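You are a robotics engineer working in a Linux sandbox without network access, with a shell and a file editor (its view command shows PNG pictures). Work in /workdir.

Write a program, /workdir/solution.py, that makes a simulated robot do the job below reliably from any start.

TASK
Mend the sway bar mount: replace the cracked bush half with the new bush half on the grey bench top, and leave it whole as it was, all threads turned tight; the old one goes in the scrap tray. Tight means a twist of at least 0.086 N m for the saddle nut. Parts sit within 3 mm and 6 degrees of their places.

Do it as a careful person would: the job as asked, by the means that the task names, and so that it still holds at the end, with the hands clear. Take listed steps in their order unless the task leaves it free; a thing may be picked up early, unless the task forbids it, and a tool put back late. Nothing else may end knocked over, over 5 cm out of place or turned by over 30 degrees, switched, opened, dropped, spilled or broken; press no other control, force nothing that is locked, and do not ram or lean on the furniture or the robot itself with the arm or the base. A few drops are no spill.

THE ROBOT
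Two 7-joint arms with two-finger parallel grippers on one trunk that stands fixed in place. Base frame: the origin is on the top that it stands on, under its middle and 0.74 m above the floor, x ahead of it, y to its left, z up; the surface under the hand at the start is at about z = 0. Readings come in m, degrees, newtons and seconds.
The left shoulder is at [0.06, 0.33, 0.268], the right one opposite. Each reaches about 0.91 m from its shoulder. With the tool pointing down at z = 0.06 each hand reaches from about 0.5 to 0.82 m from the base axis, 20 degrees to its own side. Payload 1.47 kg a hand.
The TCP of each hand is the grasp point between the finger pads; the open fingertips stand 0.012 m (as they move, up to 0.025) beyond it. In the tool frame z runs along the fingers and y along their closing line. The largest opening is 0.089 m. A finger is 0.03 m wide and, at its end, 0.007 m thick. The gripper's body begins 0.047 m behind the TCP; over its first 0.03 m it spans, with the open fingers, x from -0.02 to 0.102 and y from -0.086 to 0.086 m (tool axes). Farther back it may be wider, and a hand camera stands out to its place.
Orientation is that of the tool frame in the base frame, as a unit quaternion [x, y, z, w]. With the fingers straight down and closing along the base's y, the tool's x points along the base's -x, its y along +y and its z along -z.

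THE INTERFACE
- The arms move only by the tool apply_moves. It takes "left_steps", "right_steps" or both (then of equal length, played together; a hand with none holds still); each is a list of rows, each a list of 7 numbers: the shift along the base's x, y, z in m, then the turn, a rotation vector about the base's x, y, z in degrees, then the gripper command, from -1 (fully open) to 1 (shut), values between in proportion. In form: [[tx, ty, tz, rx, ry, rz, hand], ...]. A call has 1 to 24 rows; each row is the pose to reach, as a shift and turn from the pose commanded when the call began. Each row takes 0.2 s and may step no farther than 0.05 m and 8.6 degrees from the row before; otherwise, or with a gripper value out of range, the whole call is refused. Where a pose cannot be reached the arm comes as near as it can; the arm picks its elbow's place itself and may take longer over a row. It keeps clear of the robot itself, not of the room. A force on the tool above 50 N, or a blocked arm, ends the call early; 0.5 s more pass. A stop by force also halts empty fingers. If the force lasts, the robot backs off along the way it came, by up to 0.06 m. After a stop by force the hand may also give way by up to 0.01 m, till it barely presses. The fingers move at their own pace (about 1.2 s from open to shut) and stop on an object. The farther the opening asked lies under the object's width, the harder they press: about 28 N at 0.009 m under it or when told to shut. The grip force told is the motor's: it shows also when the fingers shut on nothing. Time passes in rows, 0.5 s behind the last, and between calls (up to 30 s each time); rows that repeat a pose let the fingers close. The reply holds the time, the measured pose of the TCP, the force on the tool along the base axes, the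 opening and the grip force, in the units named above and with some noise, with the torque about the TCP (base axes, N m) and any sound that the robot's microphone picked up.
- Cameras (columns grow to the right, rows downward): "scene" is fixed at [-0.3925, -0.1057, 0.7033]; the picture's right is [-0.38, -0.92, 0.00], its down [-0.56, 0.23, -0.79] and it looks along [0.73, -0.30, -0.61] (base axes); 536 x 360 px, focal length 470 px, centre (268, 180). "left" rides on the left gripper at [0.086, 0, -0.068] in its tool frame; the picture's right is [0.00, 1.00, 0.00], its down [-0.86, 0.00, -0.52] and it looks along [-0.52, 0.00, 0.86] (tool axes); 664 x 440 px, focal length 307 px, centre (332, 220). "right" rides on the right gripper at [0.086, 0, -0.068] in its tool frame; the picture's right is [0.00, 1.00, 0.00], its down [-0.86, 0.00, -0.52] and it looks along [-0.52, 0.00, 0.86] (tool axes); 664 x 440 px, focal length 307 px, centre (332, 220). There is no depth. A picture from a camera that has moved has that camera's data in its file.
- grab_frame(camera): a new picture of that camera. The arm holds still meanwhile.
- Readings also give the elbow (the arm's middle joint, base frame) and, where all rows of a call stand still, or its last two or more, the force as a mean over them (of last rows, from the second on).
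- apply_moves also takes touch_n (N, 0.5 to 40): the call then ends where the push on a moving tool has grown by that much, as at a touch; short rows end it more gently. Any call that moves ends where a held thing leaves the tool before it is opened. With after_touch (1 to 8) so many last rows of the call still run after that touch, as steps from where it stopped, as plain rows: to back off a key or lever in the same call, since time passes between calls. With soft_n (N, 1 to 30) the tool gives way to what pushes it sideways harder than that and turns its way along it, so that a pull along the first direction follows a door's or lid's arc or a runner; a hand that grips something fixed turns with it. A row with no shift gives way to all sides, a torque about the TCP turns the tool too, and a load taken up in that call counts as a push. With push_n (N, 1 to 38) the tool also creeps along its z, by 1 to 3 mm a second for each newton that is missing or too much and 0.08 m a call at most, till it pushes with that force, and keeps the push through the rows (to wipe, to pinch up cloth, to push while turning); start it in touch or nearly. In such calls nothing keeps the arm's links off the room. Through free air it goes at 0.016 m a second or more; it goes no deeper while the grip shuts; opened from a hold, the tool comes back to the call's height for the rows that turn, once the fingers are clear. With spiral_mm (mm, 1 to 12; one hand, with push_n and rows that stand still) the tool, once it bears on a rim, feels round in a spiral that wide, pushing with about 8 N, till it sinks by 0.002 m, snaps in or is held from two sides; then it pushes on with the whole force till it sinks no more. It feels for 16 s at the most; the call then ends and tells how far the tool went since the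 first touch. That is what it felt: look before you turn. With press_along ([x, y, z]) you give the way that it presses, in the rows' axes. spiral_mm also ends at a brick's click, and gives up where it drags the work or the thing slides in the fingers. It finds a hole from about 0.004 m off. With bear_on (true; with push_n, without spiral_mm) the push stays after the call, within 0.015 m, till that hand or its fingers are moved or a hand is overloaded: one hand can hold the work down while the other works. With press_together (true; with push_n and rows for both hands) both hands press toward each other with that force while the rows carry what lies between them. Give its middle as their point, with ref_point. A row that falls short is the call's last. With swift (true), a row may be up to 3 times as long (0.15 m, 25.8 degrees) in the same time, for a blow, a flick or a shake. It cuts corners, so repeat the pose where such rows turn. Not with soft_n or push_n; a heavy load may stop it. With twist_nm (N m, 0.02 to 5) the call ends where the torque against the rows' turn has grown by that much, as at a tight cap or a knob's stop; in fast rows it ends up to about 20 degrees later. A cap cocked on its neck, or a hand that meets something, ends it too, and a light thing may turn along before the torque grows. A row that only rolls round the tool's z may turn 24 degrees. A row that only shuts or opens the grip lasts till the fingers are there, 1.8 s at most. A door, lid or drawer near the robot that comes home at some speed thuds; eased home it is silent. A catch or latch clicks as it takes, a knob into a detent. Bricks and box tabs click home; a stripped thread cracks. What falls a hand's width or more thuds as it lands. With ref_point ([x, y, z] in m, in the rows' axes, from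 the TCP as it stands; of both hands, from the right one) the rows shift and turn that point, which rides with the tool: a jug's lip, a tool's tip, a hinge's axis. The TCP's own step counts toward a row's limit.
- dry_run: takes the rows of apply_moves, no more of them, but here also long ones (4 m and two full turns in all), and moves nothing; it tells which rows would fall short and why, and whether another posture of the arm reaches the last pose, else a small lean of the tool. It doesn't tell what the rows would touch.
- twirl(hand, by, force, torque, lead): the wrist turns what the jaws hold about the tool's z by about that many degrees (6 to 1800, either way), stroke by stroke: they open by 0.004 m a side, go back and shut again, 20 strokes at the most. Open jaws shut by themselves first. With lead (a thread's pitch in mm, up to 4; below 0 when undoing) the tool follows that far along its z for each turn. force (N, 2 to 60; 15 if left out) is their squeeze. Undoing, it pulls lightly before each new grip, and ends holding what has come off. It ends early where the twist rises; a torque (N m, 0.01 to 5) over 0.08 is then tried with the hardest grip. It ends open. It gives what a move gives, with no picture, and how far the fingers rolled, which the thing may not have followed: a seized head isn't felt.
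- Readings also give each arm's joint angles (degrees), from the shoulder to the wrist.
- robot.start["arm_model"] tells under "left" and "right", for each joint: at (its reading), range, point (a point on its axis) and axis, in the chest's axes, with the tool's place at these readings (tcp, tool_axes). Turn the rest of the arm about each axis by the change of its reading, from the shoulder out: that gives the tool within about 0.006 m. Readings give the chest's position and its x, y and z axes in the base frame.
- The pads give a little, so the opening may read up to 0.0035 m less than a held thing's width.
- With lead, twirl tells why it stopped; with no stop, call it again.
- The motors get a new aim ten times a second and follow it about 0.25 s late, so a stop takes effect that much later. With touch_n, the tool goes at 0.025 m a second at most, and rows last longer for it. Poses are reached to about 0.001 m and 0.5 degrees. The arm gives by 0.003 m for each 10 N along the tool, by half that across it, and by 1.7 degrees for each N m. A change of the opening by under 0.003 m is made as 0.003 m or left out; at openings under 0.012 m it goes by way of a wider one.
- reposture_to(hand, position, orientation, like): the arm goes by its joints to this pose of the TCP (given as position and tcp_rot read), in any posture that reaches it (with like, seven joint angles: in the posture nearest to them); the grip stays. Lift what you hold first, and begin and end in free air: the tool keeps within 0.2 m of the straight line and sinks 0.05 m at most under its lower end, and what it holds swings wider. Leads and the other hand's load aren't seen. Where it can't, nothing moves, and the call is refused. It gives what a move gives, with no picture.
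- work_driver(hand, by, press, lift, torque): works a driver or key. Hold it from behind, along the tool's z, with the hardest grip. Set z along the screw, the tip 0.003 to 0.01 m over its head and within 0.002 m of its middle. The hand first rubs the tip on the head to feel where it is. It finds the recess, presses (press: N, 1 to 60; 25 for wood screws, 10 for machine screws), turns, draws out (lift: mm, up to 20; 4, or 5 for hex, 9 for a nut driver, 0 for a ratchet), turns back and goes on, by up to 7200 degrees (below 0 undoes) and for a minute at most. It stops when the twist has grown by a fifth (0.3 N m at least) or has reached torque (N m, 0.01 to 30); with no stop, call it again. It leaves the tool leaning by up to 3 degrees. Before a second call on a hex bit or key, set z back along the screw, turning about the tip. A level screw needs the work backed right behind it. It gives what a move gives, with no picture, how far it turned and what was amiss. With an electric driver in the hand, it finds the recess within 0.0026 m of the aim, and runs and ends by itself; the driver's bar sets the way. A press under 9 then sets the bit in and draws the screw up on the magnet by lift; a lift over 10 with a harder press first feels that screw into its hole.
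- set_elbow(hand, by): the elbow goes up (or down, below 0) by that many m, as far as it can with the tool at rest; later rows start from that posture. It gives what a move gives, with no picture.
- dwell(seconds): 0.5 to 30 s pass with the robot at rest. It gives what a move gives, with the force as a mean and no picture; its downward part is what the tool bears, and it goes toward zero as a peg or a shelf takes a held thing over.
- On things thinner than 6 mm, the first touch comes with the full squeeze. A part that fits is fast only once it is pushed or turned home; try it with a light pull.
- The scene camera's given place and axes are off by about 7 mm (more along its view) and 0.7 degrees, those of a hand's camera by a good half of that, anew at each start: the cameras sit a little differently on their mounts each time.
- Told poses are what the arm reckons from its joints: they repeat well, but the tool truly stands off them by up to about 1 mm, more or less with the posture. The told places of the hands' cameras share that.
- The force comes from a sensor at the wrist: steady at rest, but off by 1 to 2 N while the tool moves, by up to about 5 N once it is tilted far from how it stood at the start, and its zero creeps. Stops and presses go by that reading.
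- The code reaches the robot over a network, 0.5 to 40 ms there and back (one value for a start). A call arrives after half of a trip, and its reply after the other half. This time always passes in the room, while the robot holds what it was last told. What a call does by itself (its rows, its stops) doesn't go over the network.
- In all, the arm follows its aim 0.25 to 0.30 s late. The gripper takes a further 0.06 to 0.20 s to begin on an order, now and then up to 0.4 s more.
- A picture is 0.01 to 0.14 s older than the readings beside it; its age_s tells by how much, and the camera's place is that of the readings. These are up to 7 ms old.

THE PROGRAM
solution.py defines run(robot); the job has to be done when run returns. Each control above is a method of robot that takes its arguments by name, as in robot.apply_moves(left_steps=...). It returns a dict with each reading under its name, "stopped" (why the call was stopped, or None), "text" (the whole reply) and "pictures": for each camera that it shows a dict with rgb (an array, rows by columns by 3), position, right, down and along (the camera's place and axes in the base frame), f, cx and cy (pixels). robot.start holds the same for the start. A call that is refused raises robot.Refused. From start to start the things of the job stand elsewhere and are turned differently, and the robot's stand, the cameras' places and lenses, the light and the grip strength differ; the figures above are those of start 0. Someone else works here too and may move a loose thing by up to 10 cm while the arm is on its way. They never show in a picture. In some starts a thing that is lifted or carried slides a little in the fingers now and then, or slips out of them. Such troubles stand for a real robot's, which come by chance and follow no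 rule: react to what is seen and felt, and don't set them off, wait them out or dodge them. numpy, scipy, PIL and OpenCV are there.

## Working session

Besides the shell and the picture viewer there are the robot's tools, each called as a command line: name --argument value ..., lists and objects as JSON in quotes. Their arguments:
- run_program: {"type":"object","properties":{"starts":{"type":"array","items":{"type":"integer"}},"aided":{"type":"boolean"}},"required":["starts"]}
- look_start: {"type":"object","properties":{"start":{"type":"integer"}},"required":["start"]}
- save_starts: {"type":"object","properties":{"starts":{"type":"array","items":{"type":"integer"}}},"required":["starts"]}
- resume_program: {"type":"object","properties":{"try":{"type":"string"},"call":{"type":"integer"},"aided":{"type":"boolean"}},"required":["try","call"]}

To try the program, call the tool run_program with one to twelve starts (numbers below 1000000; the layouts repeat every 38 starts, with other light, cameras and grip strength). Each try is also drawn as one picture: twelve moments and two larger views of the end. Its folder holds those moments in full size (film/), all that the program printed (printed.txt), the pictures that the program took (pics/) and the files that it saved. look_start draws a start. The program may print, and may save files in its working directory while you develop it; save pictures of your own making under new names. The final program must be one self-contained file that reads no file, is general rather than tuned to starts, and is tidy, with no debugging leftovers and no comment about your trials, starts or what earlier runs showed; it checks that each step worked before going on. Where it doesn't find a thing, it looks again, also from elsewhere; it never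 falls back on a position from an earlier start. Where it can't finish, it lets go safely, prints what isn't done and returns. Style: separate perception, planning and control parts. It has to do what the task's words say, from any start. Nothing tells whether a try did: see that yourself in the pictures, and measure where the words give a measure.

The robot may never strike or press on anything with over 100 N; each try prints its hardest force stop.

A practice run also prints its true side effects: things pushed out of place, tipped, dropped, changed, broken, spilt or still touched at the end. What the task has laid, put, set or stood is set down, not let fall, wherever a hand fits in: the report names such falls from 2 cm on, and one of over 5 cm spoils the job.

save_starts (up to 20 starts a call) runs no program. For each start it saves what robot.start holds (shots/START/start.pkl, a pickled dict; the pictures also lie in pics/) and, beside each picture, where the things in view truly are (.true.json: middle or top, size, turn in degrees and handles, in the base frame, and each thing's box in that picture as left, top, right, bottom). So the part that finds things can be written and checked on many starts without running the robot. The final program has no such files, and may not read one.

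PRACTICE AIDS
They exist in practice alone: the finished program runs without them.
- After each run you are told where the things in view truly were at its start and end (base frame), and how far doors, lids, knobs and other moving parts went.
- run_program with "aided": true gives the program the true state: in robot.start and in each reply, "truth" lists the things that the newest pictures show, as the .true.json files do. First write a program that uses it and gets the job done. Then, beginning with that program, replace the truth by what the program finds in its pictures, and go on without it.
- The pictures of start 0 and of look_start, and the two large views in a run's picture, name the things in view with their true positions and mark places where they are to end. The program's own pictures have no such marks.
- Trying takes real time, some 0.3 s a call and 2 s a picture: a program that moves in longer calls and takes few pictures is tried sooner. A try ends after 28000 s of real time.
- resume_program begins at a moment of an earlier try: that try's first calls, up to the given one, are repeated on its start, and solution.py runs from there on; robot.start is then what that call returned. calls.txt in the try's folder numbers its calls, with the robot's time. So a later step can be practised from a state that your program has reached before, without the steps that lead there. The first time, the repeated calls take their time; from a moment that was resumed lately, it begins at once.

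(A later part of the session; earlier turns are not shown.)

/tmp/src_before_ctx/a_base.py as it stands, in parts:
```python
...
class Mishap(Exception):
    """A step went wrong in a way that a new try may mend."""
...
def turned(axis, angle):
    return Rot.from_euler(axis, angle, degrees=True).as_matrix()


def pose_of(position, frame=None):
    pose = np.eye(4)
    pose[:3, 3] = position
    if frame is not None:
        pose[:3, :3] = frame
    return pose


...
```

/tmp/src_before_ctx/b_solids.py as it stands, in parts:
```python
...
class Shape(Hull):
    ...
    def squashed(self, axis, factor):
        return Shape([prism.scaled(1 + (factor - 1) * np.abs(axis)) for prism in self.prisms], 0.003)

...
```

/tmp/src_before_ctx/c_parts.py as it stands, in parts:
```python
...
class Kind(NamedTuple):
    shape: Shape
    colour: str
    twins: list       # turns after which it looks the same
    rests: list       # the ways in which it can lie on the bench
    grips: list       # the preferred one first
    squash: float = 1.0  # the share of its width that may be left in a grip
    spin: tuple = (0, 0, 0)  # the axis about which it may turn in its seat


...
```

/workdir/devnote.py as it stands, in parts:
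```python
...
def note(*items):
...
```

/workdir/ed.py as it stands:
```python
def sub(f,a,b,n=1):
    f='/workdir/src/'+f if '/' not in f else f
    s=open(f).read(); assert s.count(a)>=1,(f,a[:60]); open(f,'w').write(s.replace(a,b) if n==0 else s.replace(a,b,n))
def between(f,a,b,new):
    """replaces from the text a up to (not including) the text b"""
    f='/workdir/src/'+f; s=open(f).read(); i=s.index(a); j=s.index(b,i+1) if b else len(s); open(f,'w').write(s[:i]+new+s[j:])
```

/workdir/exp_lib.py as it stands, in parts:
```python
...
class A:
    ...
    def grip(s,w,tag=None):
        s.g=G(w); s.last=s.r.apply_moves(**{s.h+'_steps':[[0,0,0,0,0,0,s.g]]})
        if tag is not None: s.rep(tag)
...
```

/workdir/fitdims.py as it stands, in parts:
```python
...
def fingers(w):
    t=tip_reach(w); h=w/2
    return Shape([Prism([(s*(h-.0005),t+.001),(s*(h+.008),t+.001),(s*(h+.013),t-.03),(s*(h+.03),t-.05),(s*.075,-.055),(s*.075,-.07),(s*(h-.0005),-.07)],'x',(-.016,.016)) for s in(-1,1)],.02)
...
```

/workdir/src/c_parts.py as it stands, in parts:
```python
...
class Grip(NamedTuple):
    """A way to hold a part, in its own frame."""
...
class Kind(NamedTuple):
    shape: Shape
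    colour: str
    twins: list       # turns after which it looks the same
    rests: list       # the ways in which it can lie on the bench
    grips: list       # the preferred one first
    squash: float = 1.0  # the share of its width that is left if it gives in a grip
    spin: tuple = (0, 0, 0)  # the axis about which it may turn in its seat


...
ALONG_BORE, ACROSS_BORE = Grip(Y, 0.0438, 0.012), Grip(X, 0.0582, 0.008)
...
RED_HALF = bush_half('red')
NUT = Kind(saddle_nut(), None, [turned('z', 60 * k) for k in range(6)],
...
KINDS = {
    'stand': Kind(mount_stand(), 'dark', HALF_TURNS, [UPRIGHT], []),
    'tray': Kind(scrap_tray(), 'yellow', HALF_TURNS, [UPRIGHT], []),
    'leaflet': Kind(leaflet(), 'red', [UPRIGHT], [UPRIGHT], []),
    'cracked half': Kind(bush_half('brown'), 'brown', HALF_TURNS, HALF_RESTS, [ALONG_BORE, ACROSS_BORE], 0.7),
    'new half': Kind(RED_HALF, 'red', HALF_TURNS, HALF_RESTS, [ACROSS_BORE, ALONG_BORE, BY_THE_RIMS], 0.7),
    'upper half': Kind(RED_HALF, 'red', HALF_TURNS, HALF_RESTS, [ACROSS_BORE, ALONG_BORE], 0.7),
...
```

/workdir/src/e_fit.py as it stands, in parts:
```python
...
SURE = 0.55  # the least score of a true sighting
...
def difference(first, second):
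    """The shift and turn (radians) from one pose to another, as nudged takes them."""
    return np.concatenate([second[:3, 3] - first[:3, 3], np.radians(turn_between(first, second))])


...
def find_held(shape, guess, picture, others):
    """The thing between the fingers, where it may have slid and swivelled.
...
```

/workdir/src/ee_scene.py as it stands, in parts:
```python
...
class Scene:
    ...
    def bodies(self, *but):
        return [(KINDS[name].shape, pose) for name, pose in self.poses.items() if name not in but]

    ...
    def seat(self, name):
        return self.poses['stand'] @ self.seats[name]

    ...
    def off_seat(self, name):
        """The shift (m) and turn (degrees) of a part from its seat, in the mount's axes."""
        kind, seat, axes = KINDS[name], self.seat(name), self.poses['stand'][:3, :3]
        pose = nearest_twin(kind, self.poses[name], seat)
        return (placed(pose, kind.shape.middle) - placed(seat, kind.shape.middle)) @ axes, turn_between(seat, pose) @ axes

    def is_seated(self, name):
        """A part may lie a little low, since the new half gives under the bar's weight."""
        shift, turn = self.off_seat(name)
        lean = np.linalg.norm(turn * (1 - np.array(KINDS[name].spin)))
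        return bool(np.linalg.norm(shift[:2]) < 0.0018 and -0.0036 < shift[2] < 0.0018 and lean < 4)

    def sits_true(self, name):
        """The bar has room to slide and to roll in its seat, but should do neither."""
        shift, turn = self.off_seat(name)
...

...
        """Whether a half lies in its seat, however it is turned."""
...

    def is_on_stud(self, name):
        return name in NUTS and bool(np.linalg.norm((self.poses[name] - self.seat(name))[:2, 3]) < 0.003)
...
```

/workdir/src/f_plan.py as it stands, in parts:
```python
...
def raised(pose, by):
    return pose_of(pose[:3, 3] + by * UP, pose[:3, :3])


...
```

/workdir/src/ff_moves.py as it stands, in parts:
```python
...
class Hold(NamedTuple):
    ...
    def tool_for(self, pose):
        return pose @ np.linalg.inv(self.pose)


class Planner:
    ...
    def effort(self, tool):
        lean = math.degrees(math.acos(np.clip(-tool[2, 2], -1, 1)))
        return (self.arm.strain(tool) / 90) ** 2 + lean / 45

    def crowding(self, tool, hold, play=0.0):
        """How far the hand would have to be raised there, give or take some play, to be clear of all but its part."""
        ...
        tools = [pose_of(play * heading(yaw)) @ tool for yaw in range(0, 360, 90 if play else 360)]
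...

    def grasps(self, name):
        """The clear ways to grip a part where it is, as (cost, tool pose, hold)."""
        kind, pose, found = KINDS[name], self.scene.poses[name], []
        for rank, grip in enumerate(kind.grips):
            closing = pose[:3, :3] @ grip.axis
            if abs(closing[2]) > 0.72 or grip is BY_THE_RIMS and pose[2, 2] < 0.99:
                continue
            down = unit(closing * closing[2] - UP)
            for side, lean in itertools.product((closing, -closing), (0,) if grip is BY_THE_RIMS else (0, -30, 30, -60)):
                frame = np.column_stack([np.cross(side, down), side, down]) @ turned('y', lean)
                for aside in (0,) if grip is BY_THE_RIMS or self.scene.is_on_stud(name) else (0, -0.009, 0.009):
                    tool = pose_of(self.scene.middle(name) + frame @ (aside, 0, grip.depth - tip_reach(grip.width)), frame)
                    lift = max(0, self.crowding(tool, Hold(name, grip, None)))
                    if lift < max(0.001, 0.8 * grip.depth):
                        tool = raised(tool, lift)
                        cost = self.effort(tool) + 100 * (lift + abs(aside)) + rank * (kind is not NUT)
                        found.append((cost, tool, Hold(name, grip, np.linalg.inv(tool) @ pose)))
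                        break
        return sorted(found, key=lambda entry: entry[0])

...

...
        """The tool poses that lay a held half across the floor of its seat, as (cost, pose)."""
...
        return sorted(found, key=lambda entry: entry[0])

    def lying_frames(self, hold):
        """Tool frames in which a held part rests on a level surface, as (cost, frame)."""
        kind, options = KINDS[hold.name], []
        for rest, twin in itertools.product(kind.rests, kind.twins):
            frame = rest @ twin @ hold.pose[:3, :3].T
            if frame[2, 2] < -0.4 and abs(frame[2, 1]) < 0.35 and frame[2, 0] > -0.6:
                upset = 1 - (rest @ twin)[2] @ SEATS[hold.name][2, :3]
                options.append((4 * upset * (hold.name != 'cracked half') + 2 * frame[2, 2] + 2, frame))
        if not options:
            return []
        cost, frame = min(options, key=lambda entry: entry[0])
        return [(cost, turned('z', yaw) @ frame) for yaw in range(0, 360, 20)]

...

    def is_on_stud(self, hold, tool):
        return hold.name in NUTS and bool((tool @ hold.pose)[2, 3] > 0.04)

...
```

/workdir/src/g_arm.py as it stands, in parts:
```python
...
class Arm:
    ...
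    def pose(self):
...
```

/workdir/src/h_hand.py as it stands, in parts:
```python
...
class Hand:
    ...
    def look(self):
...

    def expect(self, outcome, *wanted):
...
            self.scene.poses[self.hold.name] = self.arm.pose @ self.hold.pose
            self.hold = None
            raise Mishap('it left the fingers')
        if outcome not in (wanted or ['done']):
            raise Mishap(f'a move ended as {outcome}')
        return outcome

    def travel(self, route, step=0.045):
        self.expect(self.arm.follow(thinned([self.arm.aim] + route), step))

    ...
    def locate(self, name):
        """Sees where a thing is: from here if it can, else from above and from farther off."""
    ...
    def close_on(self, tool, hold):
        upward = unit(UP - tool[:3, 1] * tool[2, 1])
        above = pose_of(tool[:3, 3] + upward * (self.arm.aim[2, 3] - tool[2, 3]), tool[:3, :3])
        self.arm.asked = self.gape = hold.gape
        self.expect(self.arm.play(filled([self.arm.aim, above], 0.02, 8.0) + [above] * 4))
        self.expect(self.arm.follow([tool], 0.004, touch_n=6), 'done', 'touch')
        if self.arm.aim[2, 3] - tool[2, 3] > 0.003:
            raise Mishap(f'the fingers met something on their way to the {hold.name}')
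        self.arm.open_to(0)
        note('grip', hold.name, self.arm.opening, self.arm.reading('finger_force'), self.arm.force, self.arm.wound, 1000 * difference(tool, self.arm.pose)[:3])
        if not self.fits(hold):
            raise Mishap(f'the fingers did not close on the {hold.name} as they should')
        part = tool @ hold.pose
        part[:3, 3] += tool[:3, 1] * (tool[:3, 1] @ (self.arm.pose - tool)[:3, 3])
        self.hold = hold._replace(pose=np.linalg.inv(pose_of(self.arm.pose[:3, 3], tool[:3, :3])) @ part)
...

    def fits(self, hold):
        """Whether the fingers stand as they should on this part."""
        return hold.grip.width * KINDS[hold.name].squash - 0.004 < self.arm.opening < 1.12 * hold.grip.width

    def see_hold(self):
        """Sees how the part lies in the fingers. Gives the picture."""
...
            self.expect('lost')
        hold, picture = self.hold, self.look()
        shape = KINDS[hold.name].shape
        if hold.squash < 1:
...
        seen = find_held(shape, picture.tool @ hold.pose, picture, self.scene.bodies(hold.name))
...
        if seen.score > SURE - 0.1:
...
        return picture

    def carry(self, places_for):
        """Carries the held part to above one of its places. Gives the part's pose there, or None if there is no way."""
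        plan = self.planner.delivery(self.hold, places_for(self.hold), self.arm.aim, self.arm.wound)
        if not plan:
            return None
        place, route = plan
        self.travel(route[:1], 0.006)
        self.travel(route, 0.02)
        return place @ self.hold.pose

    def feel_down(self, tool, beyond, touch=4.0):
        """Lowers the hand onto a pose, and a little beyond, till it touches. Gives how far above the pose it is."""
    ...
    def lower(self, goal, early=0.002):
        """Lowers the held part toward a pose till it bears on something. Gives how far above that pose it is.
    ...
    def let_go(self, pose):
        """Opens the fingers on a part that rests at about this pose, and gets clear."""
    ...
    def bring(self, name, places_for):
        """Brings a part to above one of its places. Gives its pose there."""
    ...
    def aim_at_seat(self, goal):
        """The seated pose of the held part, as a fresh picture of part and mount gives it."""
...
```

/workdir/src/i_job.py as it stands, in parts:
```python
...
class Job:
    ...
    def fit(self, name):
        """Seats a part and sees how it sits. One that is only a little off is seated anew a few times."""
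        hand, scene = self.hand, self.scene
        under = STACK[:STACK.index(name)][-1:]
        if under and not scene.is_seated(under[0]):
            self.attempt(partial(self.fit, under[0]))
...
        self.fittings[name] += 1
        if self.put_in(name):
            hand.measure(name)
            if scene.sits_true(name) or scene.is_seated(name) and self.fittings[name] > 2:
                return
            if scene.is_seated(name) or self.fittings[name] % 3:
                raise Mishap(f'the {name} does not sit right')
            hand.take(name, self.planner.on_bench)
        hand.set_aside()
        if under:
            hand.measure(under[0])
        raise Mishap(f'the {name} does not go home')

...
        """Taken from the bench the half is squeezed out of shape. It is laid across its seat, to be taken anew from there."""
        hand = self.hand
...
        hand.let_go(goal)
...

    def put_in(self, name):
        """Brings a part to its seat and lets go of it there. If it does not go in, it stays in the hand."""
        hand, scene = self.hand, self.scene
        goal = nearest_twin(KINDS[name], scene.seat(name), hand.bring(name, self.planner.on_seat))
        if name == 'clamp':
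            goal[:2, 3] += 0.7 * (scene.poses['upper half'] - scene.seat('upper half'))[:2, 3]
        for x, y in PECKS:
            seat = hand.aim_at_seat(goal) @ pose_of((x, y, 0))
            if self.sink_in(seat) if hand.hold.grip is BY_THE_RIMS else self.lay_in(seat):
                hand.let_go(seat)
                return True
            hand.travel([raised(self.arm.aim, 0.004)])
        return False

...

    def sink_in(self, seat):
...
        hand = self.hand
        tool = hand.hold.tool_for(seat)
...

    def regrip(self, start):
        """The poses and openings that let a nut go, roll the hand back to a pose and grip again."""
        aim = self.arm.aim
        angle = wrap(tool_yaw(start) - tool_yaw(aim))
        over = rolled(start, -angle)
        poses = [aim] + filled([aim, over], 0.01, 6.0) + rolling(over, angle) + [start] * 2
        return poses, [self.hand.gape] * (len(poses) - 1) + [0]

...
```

```bash
cd /workdir && grep -v '^pic\|^stroke [0-9]' runs/033_start0/log.txt | cut -c1-200 | tail -n +10
```

```text
STEP fit the new half 360.5 9
new half [ 0.2037 -0.4766  0.0285] y84.9 t0.0 e0.85 c1.00 n186 s0.90
new half [ 0.2043 -0.4769  0.0284] y85.0 t0.0 e0.85 c1.00 n186 s0.90
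grip new half 0.0557 1.0 [-0.02, 0.03, 0.34] -79.4888 [0.0221, -0.1511, 0.4152]
held new half [ 0.2131 -0.2548  0.1028] y-44.8 t0.4 e0.82 c0.94 n146 s0.86 0.0552 0.7 [-0.1, 0.1, -0.1, 1.7, 5.0, -5.2]
stand [ 0.2123 -0.255   0.    ] y-44.9 t0.0 e0.64 c0.99 n390 s0.75
offset [-0.1744, -0.0185, 0.0306, 0.438, 0.2848, -0.1391]
!! lost stopped in row 20 (right hand): the held thing left the tool; the commanded pose is now the measured one []
held new half [ 0.2148 -0.2538  0.0527] y-45.2 t2.0 e0.66 c0.95 n169 s0.76 0.0549 0.0 [2.0, -0.0, 12.3, 2.9, 28.0, 8.0]
MISHAP the new half left the fingers
new half [ 0.2138 -0.2568  0.0527] y-45.2 t1.9 e0.67 c0.97 n147 s0.77
grip new half 0.044 28.5 [-1.3, -0.4, 0.9] -10.632 [0.1223, 0.0737, 0.5771]
held new half [ 0.198  -0.0915  0.0383] y40.3 t0.9 e0.83 c0.95 n147 s0.87 0.044 27.8 [-1.7, -0.3, 3.1, -17.1, 5.1, -5.8]
down touch [0.3, 0.1, 1.3] [-0.1, -0.2, 0.5]
new half [ 0.1989 -0.0918  0.0287] y39.6 t0.0 e0.85 c1.00 n175 s0.90
new half [ 0.1991 -0.091   0.0286] y40.0 t0.0 e0.87 c1.00 n186 s0.91
!! lost stopped in row 1 (right hand): the held thing left the tool; the commanded pose is now the measured one []
grip new half 0.0557 1.4 [-0.02, 0.18, 0.53] -49.7696 [-0.2763, 0.2335, 0.1499]
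held new half [ 0.2125 -0.2548  0.1026] y135.4 t0.5 e0.85 c0.97 n148 s0.89 0.0557 1.4 [0.0, 0.1, -0.0, -1.5, 5.2, -1.6]
stand [ 0.2123 -0.2548  0.    ] y-44.8 t0.1 e0.62 c0.99 n390 s0.75
offset [-0.2, 0.2, 0.0, 0.2, -0.1, 1.1]
down done [0.0137, 0.0719, 0.0326] [0.1, 0.0, -0.4]
held new half [ 0.2121 -0.2545  0.0589] y135.4 t0.3 e0.78 c0.94 n148 s0.83 0.0557 0.6 [0.0, -0.1, -0.1, 0.3, 2.0, -0.4]
stand [ 2.121e-01 -2.551e-01  1.000e-04] y-44.9 t0.1 e0.63 c0.98 n314 s0.75
offset [-0.3858, -0.0805, 0.0662, 0.0764, 0.2411, 0.2847]
in line -0.394 [-0.1074, -0.2623, 0.2266]
measured new half [ 0.2122 -0.2548  0.0493] y135.1 t0.8 e0.83 c0.99 n331 s0.88 [-0.2, 0.1, 0.6] [0.8, -0.3, -0.0]
STEP fit the bar 451.9 10
bar [ 0.3464 -0.5242  0.0228] y-100.3 t4.3 e0.78 c1.00 n191 s0.86
grip bar 0.0608 27.7 [0.0, 0.1, 1.4] -5.762 [0.1452, 0.2731, 0.5235]
held bar [ 0.2124 -0.2545  0.093 ] y-44.4 t0.5 e0.80 c1.00 n183 s0.86 0.0608 27.7 [-0.2, -0.3, 0.1, -7.1, 2.0, -9.9]
stand [ 0.2122 -0.2546  0.    ] y-44.9 t0.1 e0.79 c0.96 n290 s0.85
offset [-0.3, 0.4, 0.0, -0.0, -0.0, 0.7]
down touch [-0.3408, -0.0376, 0.2282] [-0.3, -0.1, -2.7]
measured bar [ 0.2103 -0.2562  0.0464] y-44.8 t4.8 e0.82 c1.00 n469 s0.88 [-0.6, -2.4, -1.7] [-0.3, 4.8, 0.1]
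MISHAP the bar does not sit right
bar [ 0.2104 -0.256   0.0466] y-44.7 t4.8 e0.82 c0.99 n174 s0.87
grip bar 0.0613 27.7 [-0.4, -0.5, 3.1] -10.903 [0.5, 0.7, 1.3]
held bar [ 0.2119 -0.254   0.0941] y-44.3 t0.3 e0.81 c1.00 n173 s0.87 0.0613 27.8 [-0.7, -0.3, -0.2, -5.8, -1.9, -8.1]
stand [ 2.125e-01 -2.552e-01  2.000e-04] y-44.9 t0.1 e0.74 c0.91 n311 s0.80
offset [0.0, -0.1, 0.2, -0.8, -1.2, 0.7]
down touch [-0.2838, 0.4708, 0.4724] [0.2, 0.0, -4.2]
measured bar [ 0.212  -0.2548  0.0467] y-44.9 t5.0 e0.81 c1.00 n468 s0.87 [-0.5, -0.2, -1.4] [-0.1, 5.1, 0.0]
MISHAP the bar does not sit right
bar [ 0.2116 -0.2543  0.0467] y-44.7 t5.4 e0.80 c0.98 n175 s0.86
grip bar 0.0608 27.7 [-0.8, -0.6, 3.2] -11.1494 [0.9, -0.5, 1.1]
held bar [ 0.2133 -0.2549  0.0943] y-44.2 t0.6 e0.80 c0.99 n165 s0.86 0.0608 28.0 [0.1, -0.3, -0.1, -5.7, -1.8, -10.8]
stand [ 0.2124 -0.2547 -0.    ] y-44.9 t0.1 e0.75 c0.91 n319 s0.80
offset [-0.0653, 0.2924, -0.0471, 0.4742, -0.5684, 0.1439]
down touch [0.2684, 0.4138, 0.0448] [-0.5, 0.2, -3.1]
measured bar [ 0.2123 -0.2546  0.0466] y-44.9 t5.1 e0.80 c1.00 n468 s0.87 [-0.4, 0.1, -1.5] [-0.1, 5.1, 0.0]
STEP fit the upper half 536.5 11
upper half [ 3.034e-01 -1.651e-01 -2.000e-04] y59.9 t180.0 e0.85 c0.99 n177 s0.90
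grip upper half 0.0451 23.8 [0.0, 0.1, 2.7] -2.6374 [0.1, 0.1, 1.5]
held upper half [ 0.2074 -0.2602  0.0739] y134.7 t175.0 e0.59 c0.97 n128 s0.72 0.0451 22.7 [-7.4, -0.1, 8.4, -2.5, 85.3, 5.6]
stand [ 0.2122 -0.2554  0.    ] y-45.0 t0.1 e0.63 c0.96 n593 s0.74
offset [-0.2, -0.4, 0.0, 0.5, 0.8, -1.2]
down touch [1.5, -0.6, 14.1] [0.1, -0.5, 1.3]
measured upper half [ 0.2189 -0.2469  0.0547] y134.1 t163.6 e0.72 c0.96 n355 s0.80 [-1.0, 6.2, 5.4] [16.5, 0.6, -1.1]
MISHAP the upper half does not sit right
upper half [ 0.2191 -0.2473  0.0547] y133.6 t163.5 e0.79 c0.99 n177 s0.86
grip upper half 0.058 25.0 [0.1, -0.6, 3.4] 76.5997 [-0.4, 0.2, 1.5]
held upper half [ 0.2118 -0.255   0.0785] y135.4 t179.8 e0.75 c0.83 n146 s0.78 0.058 25.2 [-0.3, -0.1, -0.1, 4.2, -0.4, -7.9]
stand [ 0.2122 -0.2551  0.    ] y-44.9 t0.1 e0.60 c0.87 n655 s0.69
offset [-0.1, -0.1, 0.0, 0.5, 1.7, -0.7]
down touch [-0.2, -0.1, -2.2] [0.6, -0.1, 0.2]
measured upper half [ 0.2127 -0.254   0.0467] y135.0 t178.3 e0.74 c0.99 n289 s0.82 [-0.9, 0.7, -2.0] [0.6, -1.5, -0.1]
MISHAP the upper half does not sit right
upper half [ 0.2125 -0.254   0.0467] y135.2 t178.3 e0.71 c0.95 n146 s0.79
grip upper half 0.058 27.6 [1.8, -0.9, 0.5] 78.4813 [-0.3, -0.1, 0.7]
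held upper half [ 0.2115 -0.255   0.0798] y135.1 t179.7 e0.84 c0.91 n141 s0.86 0.058 27.6 [-0.5, -0.1, -0.0, 2.4, -5.9, -8.1]
stand [ 2.124e-01 -2.551e-01  1.000e-04] y-44.8 t0.2 e0.66 c0.98 n562 s0.76
offset [0.0, -0.1, 0.1, -1.0, 1.7, 1.2]
down touch [-0.3, 0.4, -2.3] [0.1, -0.2, 0.4]
measured upper half [ 0.2123 -0.2541  0.0466] y135.0 t178.4 e0.74 c0.98 n289 s0.82 [-1.1, 0.4, -2.1] [0.6, -1.5, -0.1]
STEP fit the clamp 614.0 12
clamp [ 2.873e-01 -4.195e-01  3.000e-04] y159.8 t0.0 e0.87 c1.00 n310 s0.91
grip clamp 0.0692 27.0 [-0.2, 0.0, 1.3] -28.7675 [-0.5699, -0.2691, 0.0044]
held clamp [ 0.2119 -0.2552  0.0871] y-44.8 t0.7 e0.80 c0.98 n274 s0.86 0.0692 27.1 [-0.2, 0.0, -0.4, 0.4, 5.3, -4.0]
stand [ 2.124e-01 -2.549e-01 -1.000e-04] y-44.9 t0.1 e0.70 c0.96 n637 s0.79
offset [-0.0, 0.2, -0.1, -1.0, 1.2, 0.2]
down touch [-0.4206, -0.1363, 0.5173] [0.1, 0.0, -2.2]
measured clamp [ 0.2124 -0.2537  0.0495] y-44.8 t0.3 e0.84 c0.98 n457 s0.89 [-1.0, 0.8, 0.5] [0.2149, -0.1563, 0.1006]
MISHAP the clamp does not sit right
clamp [ 0.2123 -0.2539  0.0494] y-44.9 t0.2 e0.85 c0.99 n268 s0.90
grip clamp 0.0692 27.8 [0.1, 0.2, 1.1] 78.5287 [0.3429, 0.0383, -0.1428]
held clamp [ 0.2125 -0.2552  0.0838] y-44.8 t0.4 e0.83 c0.99 n279 s0.88 0.0692 27.7 [-0.0, -0.0, -0.1, -0.2, 4.7, -4.9]
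stand [ 2.124e-01 -2.547e-01 -1.000e-04] y-44.8 t0.1 e0.70 c0.95 n620 s0.78
offset [0.1, 0.3, -0.1, -0.1, 2.3, 2.2]
down touch [0.0, 0.0, 0.7] [0.0, 0.1, -1.9]
measured clamp [ 0.2126 -0.2539  0.0492] y-44.9 t0.2 e0.84 c0.98 n456 s0.89 [-0.7, 0.7, 0.2] [0.2153, -0.0225, 0.0206]
STEP tighten the first nut 670.3 13
first nut [ 0.2264 -0.1482 -0.    ] y36.7 t0.0 e0.80 c0.80 n125 s0.80
grip first nut 0.0171 28.1 [0.3, 0.3, 0.9] 79.122 [0.1264, 0.1369, -0.0388]
held first nut [ 0.1662 -0.2091  0.087 ] y74.9 t0.3 e0.78 c0.78 n74 s0.78 0.0171 27.9 [-0.6, -0.1, 0.0, -0.1, -0.4, -1.2]
stand [ 2.127e-01 -2.553e-01 -1.000e-04] y-44.8 t0.2 e0.74 c0.99 n582 s0.82
offset [0.3, -0.2, -0.1, -1.7, 1.6, 1.5]
down touch [-0.2, 0.0, 7.9] [0.4, 0.6, 0.8]
pull 3.9 -5.29
stroke done 2.0 0.02 0.02 [-3.7, 1.7, 0.4]
stroke done 1.5 0.02 0.03 [-3.4, 1.0, 0.7]
stroke twist 1.0 0.02 -0.06 [-0.4, -0.1, 1.0]
twists [0.0, 0.0, 0.04, 0.14, 0.09, 0.14, 0.15, 0.24, 0.1, 0.18, 0.24]
first nut [ 0.1657 -0.2081  0.0542] y-77.9 t0.1 e0.73 c0.73 n126 s0.73
STEP tighten the second nut 788.6 14
second nut [ 0.3182 -0.2412 -0.    ] y44.1 t0.0 e0.80 c0.80 n128 s0.80
grip second nut 0.0171 27.2 [0.18, -0.01, 0.27] -4.8616 [-0.1456, -0.1039, -0.3434]
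held second nut [ 0.2579 -0.3012  0.0816] y75.7 t0.1 e0.77 c0.77 n74 s0.77 0.0171 27.4 [-0.8, -0.1, 0.0, -0.3, -1.1, -2.9]
stand [ 0.2118 -0.2551 -0.    ] y-45.1 t0.1 e0.73 c1.00 n561 s0.82
offset [-0.7, -0.2, -0.0, -1.1, 1.2, -3.0]
down touch [-0.1, 0.3, 7.6] [0.7, 0.3, 0.5]
pull 4.0 -5.7
stroke done 2.0 0.03 0.0 [0.2, -0.4, 0.7]
stroke done 1.5 0.01 0.02 [0.0, 0.5, 0.6]
stroke twist 1.0 0.03 -0.03 [-0.2, 0.4, 0.6]
twists [0.0, 0.0, 0.14, 0.08, 0.1, 0.21, 0.23]
second nut [ 0.2589 -0.3014  0.054 ] y-76.7 t0.1 e0.75 c0.75 n126 s0.75
STEP check the mount 899.1 15
clamp [ 0.2135 -0.2548  0.0492] y-44.9 t0.2 e0.89 c0.99 n227 s0.92
upper half [ 0.2147 -0.2565  0.0466] y135.4 t178.4 e0.73 c1.00 n81 s0.82
bar [ 0.2124 -0.2541  0.0465] y-44.6 t6.9 e0.88 c1.00 n169 s0.92
first nut [ 0.1654 -0.2088  0.0544] y-76.7 t0.1 e0.73 c0.73 n135 s0.73
second nut [ 0.2596 -0.3017  0.0555] y-70.0 t0.1 e0.82 c0.82 n106 s0.82
```

```bash
cd /workdir
cat > /tmp/e6.py <<'E'
import sys; sys.path.insert(0,'/workdir')
from ed import *
sub('c_parts.py',"    shut: float = 0   # the opening to ask for\n","")
between('c_parts.py',"BY_THE_RIMS = ","RED_HALF =","BY_THE_RIMS = Grip(X, 0.0582, -0.006)  # shallow, to keep the fingers above the seat's walls\n")
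sub('c_parts.py',"[BY_THE_RIMS, ALONG_BORE, ACROSS_BORE]","[ACROSS_BORE, ALONG_BORE, BY_THE_RIMS]")
sub('c_parts.py',"# the share of its width that may be left in a grip","# the share of its width that is left if it gives in a grip")
sub('h_hand.py',"hold.grip.shut)\n        note('grip'","0)\n        note('grip'")
between('h_hand.py',"        if KINDS[hold.name].squash < 1 and self.arm.opening","    def fits","""        if self.arm.opening < 0.85 * hold.grip.width:
            self.hold = self.hold._replace(squash=KINDS[hold.name].squash)

""")
between('h_hand.py','    def expect','    def travel','''    def expect(self, outcome, *wanted):
        if outcome == 'lost' and self.hold and not self.fits(self.hold):
            self.scene.poses[self.hold.name] = self.arm.pose @ self.hold.pose
            self.hold = None
            raise Mishap('it left the fingers')
        if outcome not in (wanted or ['done']):
            raise Mishap(f'a move ended as {outcome}')
        return outcome

''')
between('h_hand.py','    def see_hold','    def carry','''    def see_hold(self):
        """Sees how the part lies in the fingers. Gives the picture."""
        if not self.fits(self.hold):
            self.expect('lost')
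        hold, picture = self.hold, self.look()
        shape = KINDS[hold.name].shape
        if hold.squash < 1:
            shape = shape.squashed(hold.grip.axis, hold.squash)
        seen = find_held(shape, picture.tool @ hold.pose, picture, self.scene.bodies(hold.name))
        note('held', hold.name, seen, self.arm.opening, 1000 * difference(hold.pose, np.linalg.inv(picture.tool) @ seen.pose))
        if seen.score > SURE - 0.1:
            self.hold = hold._replace(pose=np.linalg.inv(picture.tool) @ seen.pose)
        self.scene.poses[hold.name] = picture.tool @ self.hold.pose
        return picture

''')
sub('ff_moves.py',"abs(closing[2]) > 0.72 or grip.shut and pose[2, 2] < 0.99:","abs(closing[2]) > 0.72 or grip is BY_THE_RIMS and pose[2, 2] < 0.99:")
sub('ff_moves.py',"(0,) if grip.shut else (0, -30, 30, -60)","(0,) if grip is BY_THE_RIMS else (0, -30, 30, -60)")
sub('ff_moves.py',"(0,) if grip.shut or self.scene.is_on_stud(name) else","(0,) if grip is BY_THE_RIMS or self.scene.is_on_stud(name) else")
sub('ff_moves.py',"""        if hold.name == 'new half' and hold.grip is not BY_THE_RIMS:
            return []
""","")
sub('ff_moves.py',"""    def lying_frames""","""    def crosswise(self, hold):
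        \"\"\"The tool poses that lay a held half across the floor of its seat, as (cost, pose).\"\"\"
        tools = [hold.tool_for(self.scene.seat(hold.name) @ pose_of((0, 0, 0), turned('z', yaw))) for yaw in (-90, 90)]
        found = [(self.effort(tool), tool) for tool in tools if tool[2, 2] < -0.8 and self.crowding(tool, hold) < 0.002]
        return sorted(found, key=lambda entry: entry[0])

    def lying_frames""")
sub('ee_scene.py',"""    def is_on_stud""","""    def lies_in_seat(self, name):
        \"\"\"Whether a half lies in its seat, however it is turned.\"\"\"
        return bool(np.linalg.norm(self.off_seat(name)[0]) < 0.012)

    def is_on_stud""")
sub('ee_scene.py',"""        return self.is_seated(name) and np.linalg.norm(shift[:2]) < 0.0011 and np.linalg.norm(turn) < 4.5""",
"""        return self.is_seated(name) and (name != 'bar' or abs(shift[1]) < 0.0013 and abs(turn[1]) < 4.5)""")
sub('ee_scene.py',"""    def sits_true(self, name):
""","""    def sits_true(self, name):
        \"\"\"The bar has room to slide and to roll in its seat, but should do neither.\"\"\"
""")
sub('i_job.py',"(name == 'new half' or self.fittings[name] > 2)","self.fittings[name] > 2")
sub('i_job.py',"""        self.fittings[name] += 1
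""","""        if name == 'new half' and (hand.hold or not scene.lies_in_seat(name)):
            self.rest_new_half()
        self.fittings[name] += 1
""")
sub('i_job.py',"""    def put_in(self""","""    def rest_new_half(self):
        \"\"\"Taken from the bench the half is squeezed out of shape. It is laid across its seat, to be taken anew from there.\"\"\"
        hand = self.hand
        goal = hand.aim_at_seat(hand.bring('new half', self.planner.crosswise))
        if hand.lower(goal, 0.004) > 0.008:
            raise Mishap('the new half does not reach the floor of the seat')
        hand.let_go(goal)
        hand.locate('new half')

    def put_in(self""")
between('i_job.py','    def sink_in','    def regrip','''    def sink_in(self, seat):
        """Lowers the half into its seat as far as the fingers can go; it sinks the rest when they open."""
        hand = self.hand
        tool = hand.hold.tool_for(seat)
        return hand.feel_down(raised(tool, self.planner.crowding(tool, hand.hold)), 0.0) < 0.002

''')
sub('i_job.py',"0.02 if hand.hold.grip is BY_THE_RIMS else 0.004)], 0.004)","0.004)])")
E
python3 /tmp/e6.py; grep -n "shut" src/*.py; python3 resume.py x20 9 10
```

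```text
1997 lines
x20 call 168
```

resume_program --try "020_start0" --call 168

```text
start 0: the program ran to its end; ended at 419 s after 44 calls; force stops 0; side effects: none; picture: runs/034_start0/film.png
truly, at the start (base frame, m): bush half middle [0.204, -0.476, 0.014], turned 85.0 degrees; bar stub middle [0.212, -0.255, 0.048], turned -45.0 degrees; bush half middle [0.212, -0.255, 0.063], turned -45.0 degrees; saddle clamp middle [0.212, -0.255, 0.066], turned -45.0 degrees; saddle nut middle [0.165, -0.208, 0.061], turned -45.0 degrees; saddle nut middle [0.259, -0.301, 0.061], turned -45.0 degrees; cracked bush half middle [0.212, -0.255, 0.034], turned -45.0 degrees; tray top [0.422, -0.352, 0.004], turned 152.0 degrees; leaflet middle [0.404, -0.029, 0.133], turned -42.0 degrees; scrap tray middle [0.422, -0.352, 0.015], turned 152.0 degrees
truly, at the end (base frame, m): 
The mount is mended.
```

```bash
cd /workdir && d=$(ls -d runs/0*| tail -1); echo $d; grep -v '^pic\|^stroke [0-9]\|^STEP' $d/log.txt | cut -c1-200
```

```text
runs/034_start0
new half [ 0.2036 -0.4765  0.0285] y84.9 t0.0 e0.86 c1.00 n186 s0.91
new half [ 0.2041 -0.477   0.0284] y85.0 t0.0 e0.85 c1.00 n186 s0.90
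grip new half 0.042 25.8 [-0.0, -0.0, 3.3] -79.5186 [0.9, -0.3, 1.8]
held new half [ 0.2113 -0.2537  0.1028] y-135.5 t0.6 e0.69 c0.93 n135 s0.77 0.042 [-1.1, 0.4, -0.0, -6.9, -2.6, 7.6]
stand [ 2.122e-01 -2.548e-01  1.000e-04] y-44.7 t0.1 e0.75 c0.94 n207 s0.81
offset [-0.3, 0.3, 0.1, -0.5, -0.3, 2.5]
down touch [0.2816, 0.2893, -0.3353] [0.0, -0.4, 1.0]
new half [ 0.2132 -0.2543  0.0487] y-134.2 t0.1 e0.85 c0.99 n160 s0.90
new half [ 0.2132 -0.2543  0.0487] y-134.2 t0.1 e0.83 c0.99 n159 s0.89
grip new half 0.0403 24.1 [-0.3, 0.3, 3.6] -10.4988 [0.6, 0.2, 2.1]
held new half [ 0.2127 -0.2549  0.1019] y-45.0 t0.3 e0.82 c0.90 n124 s0.85 0.0403 [0.4, 0.0, 0.0, -3.1, 6.1, -0.6]
stand [ 0.2121 -0.2551 -0.    ] y-44.8 t0.1 e0.61 c0.99 n390 s0.74
offset [-0.3, -0.1, -0.0, 0.1, 0.0, 0.7]
down done [-0.028, 0.0983, -0.1638] [0.0, 0.1, -0.3]
measured new half [ 0.2124 -0.2553  0.0493] y-45.9 t0.9 e0.83 c1.00 n328 s0.88 [0.2453, -0.0346, 0.5613] [0.8, -0.3, -1.0]
```

```bash
cd /workdir && ls && wc -l src/*.py && cat build.sh
```

```text
T.py
build.sh
crop.py
dev.py
devmodels.py
devnote.py
devvis.py
dims.py
dims_fit.py
ed.py
err3.npy
exp1.py
exp_lib.py
exp_survey.py
expbar.py
fitdims.py
geo.py
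kin.py
kt.py
lay.py
lib0.py
mont.py
pics
probe_head.py
resume.py
runs
shots
solution.py
src
start0
summ.py
t1.py
t2.py
t3.py
t4.py
t5.py
t6.py
t7.py
t8.py
truthio.py
   78 src/a_base.py
  190 src/b_solids.py
  161 src/c_parts.py
  143 src/d_vision.py
  240 src/e_fit.py
  139 src/ee_scene.py
  140 src/f_plan.py
  200 src/ff_moves.py
  134 src/g_arm.py
  221 src/h_hand.py
  275 src/i_job.py
 1921 total
#!/bin/bash
# build.sh [extra files]: concatenates src/ into solution.py
cd /workdir; python3 - "$@" <<'P'
import glob,sys
parts=[open(f).read().strip('\n') for f in sorted(glob.glob('src/[a-z]*_*.py'))+sys.argv[1:]]
s='\n\n\n'.join(parts)+'\n'; compile(s,'solution.py','exec'); open('solution.py','w').write(s); print(len(s.splitlines()),'lines')
P
```

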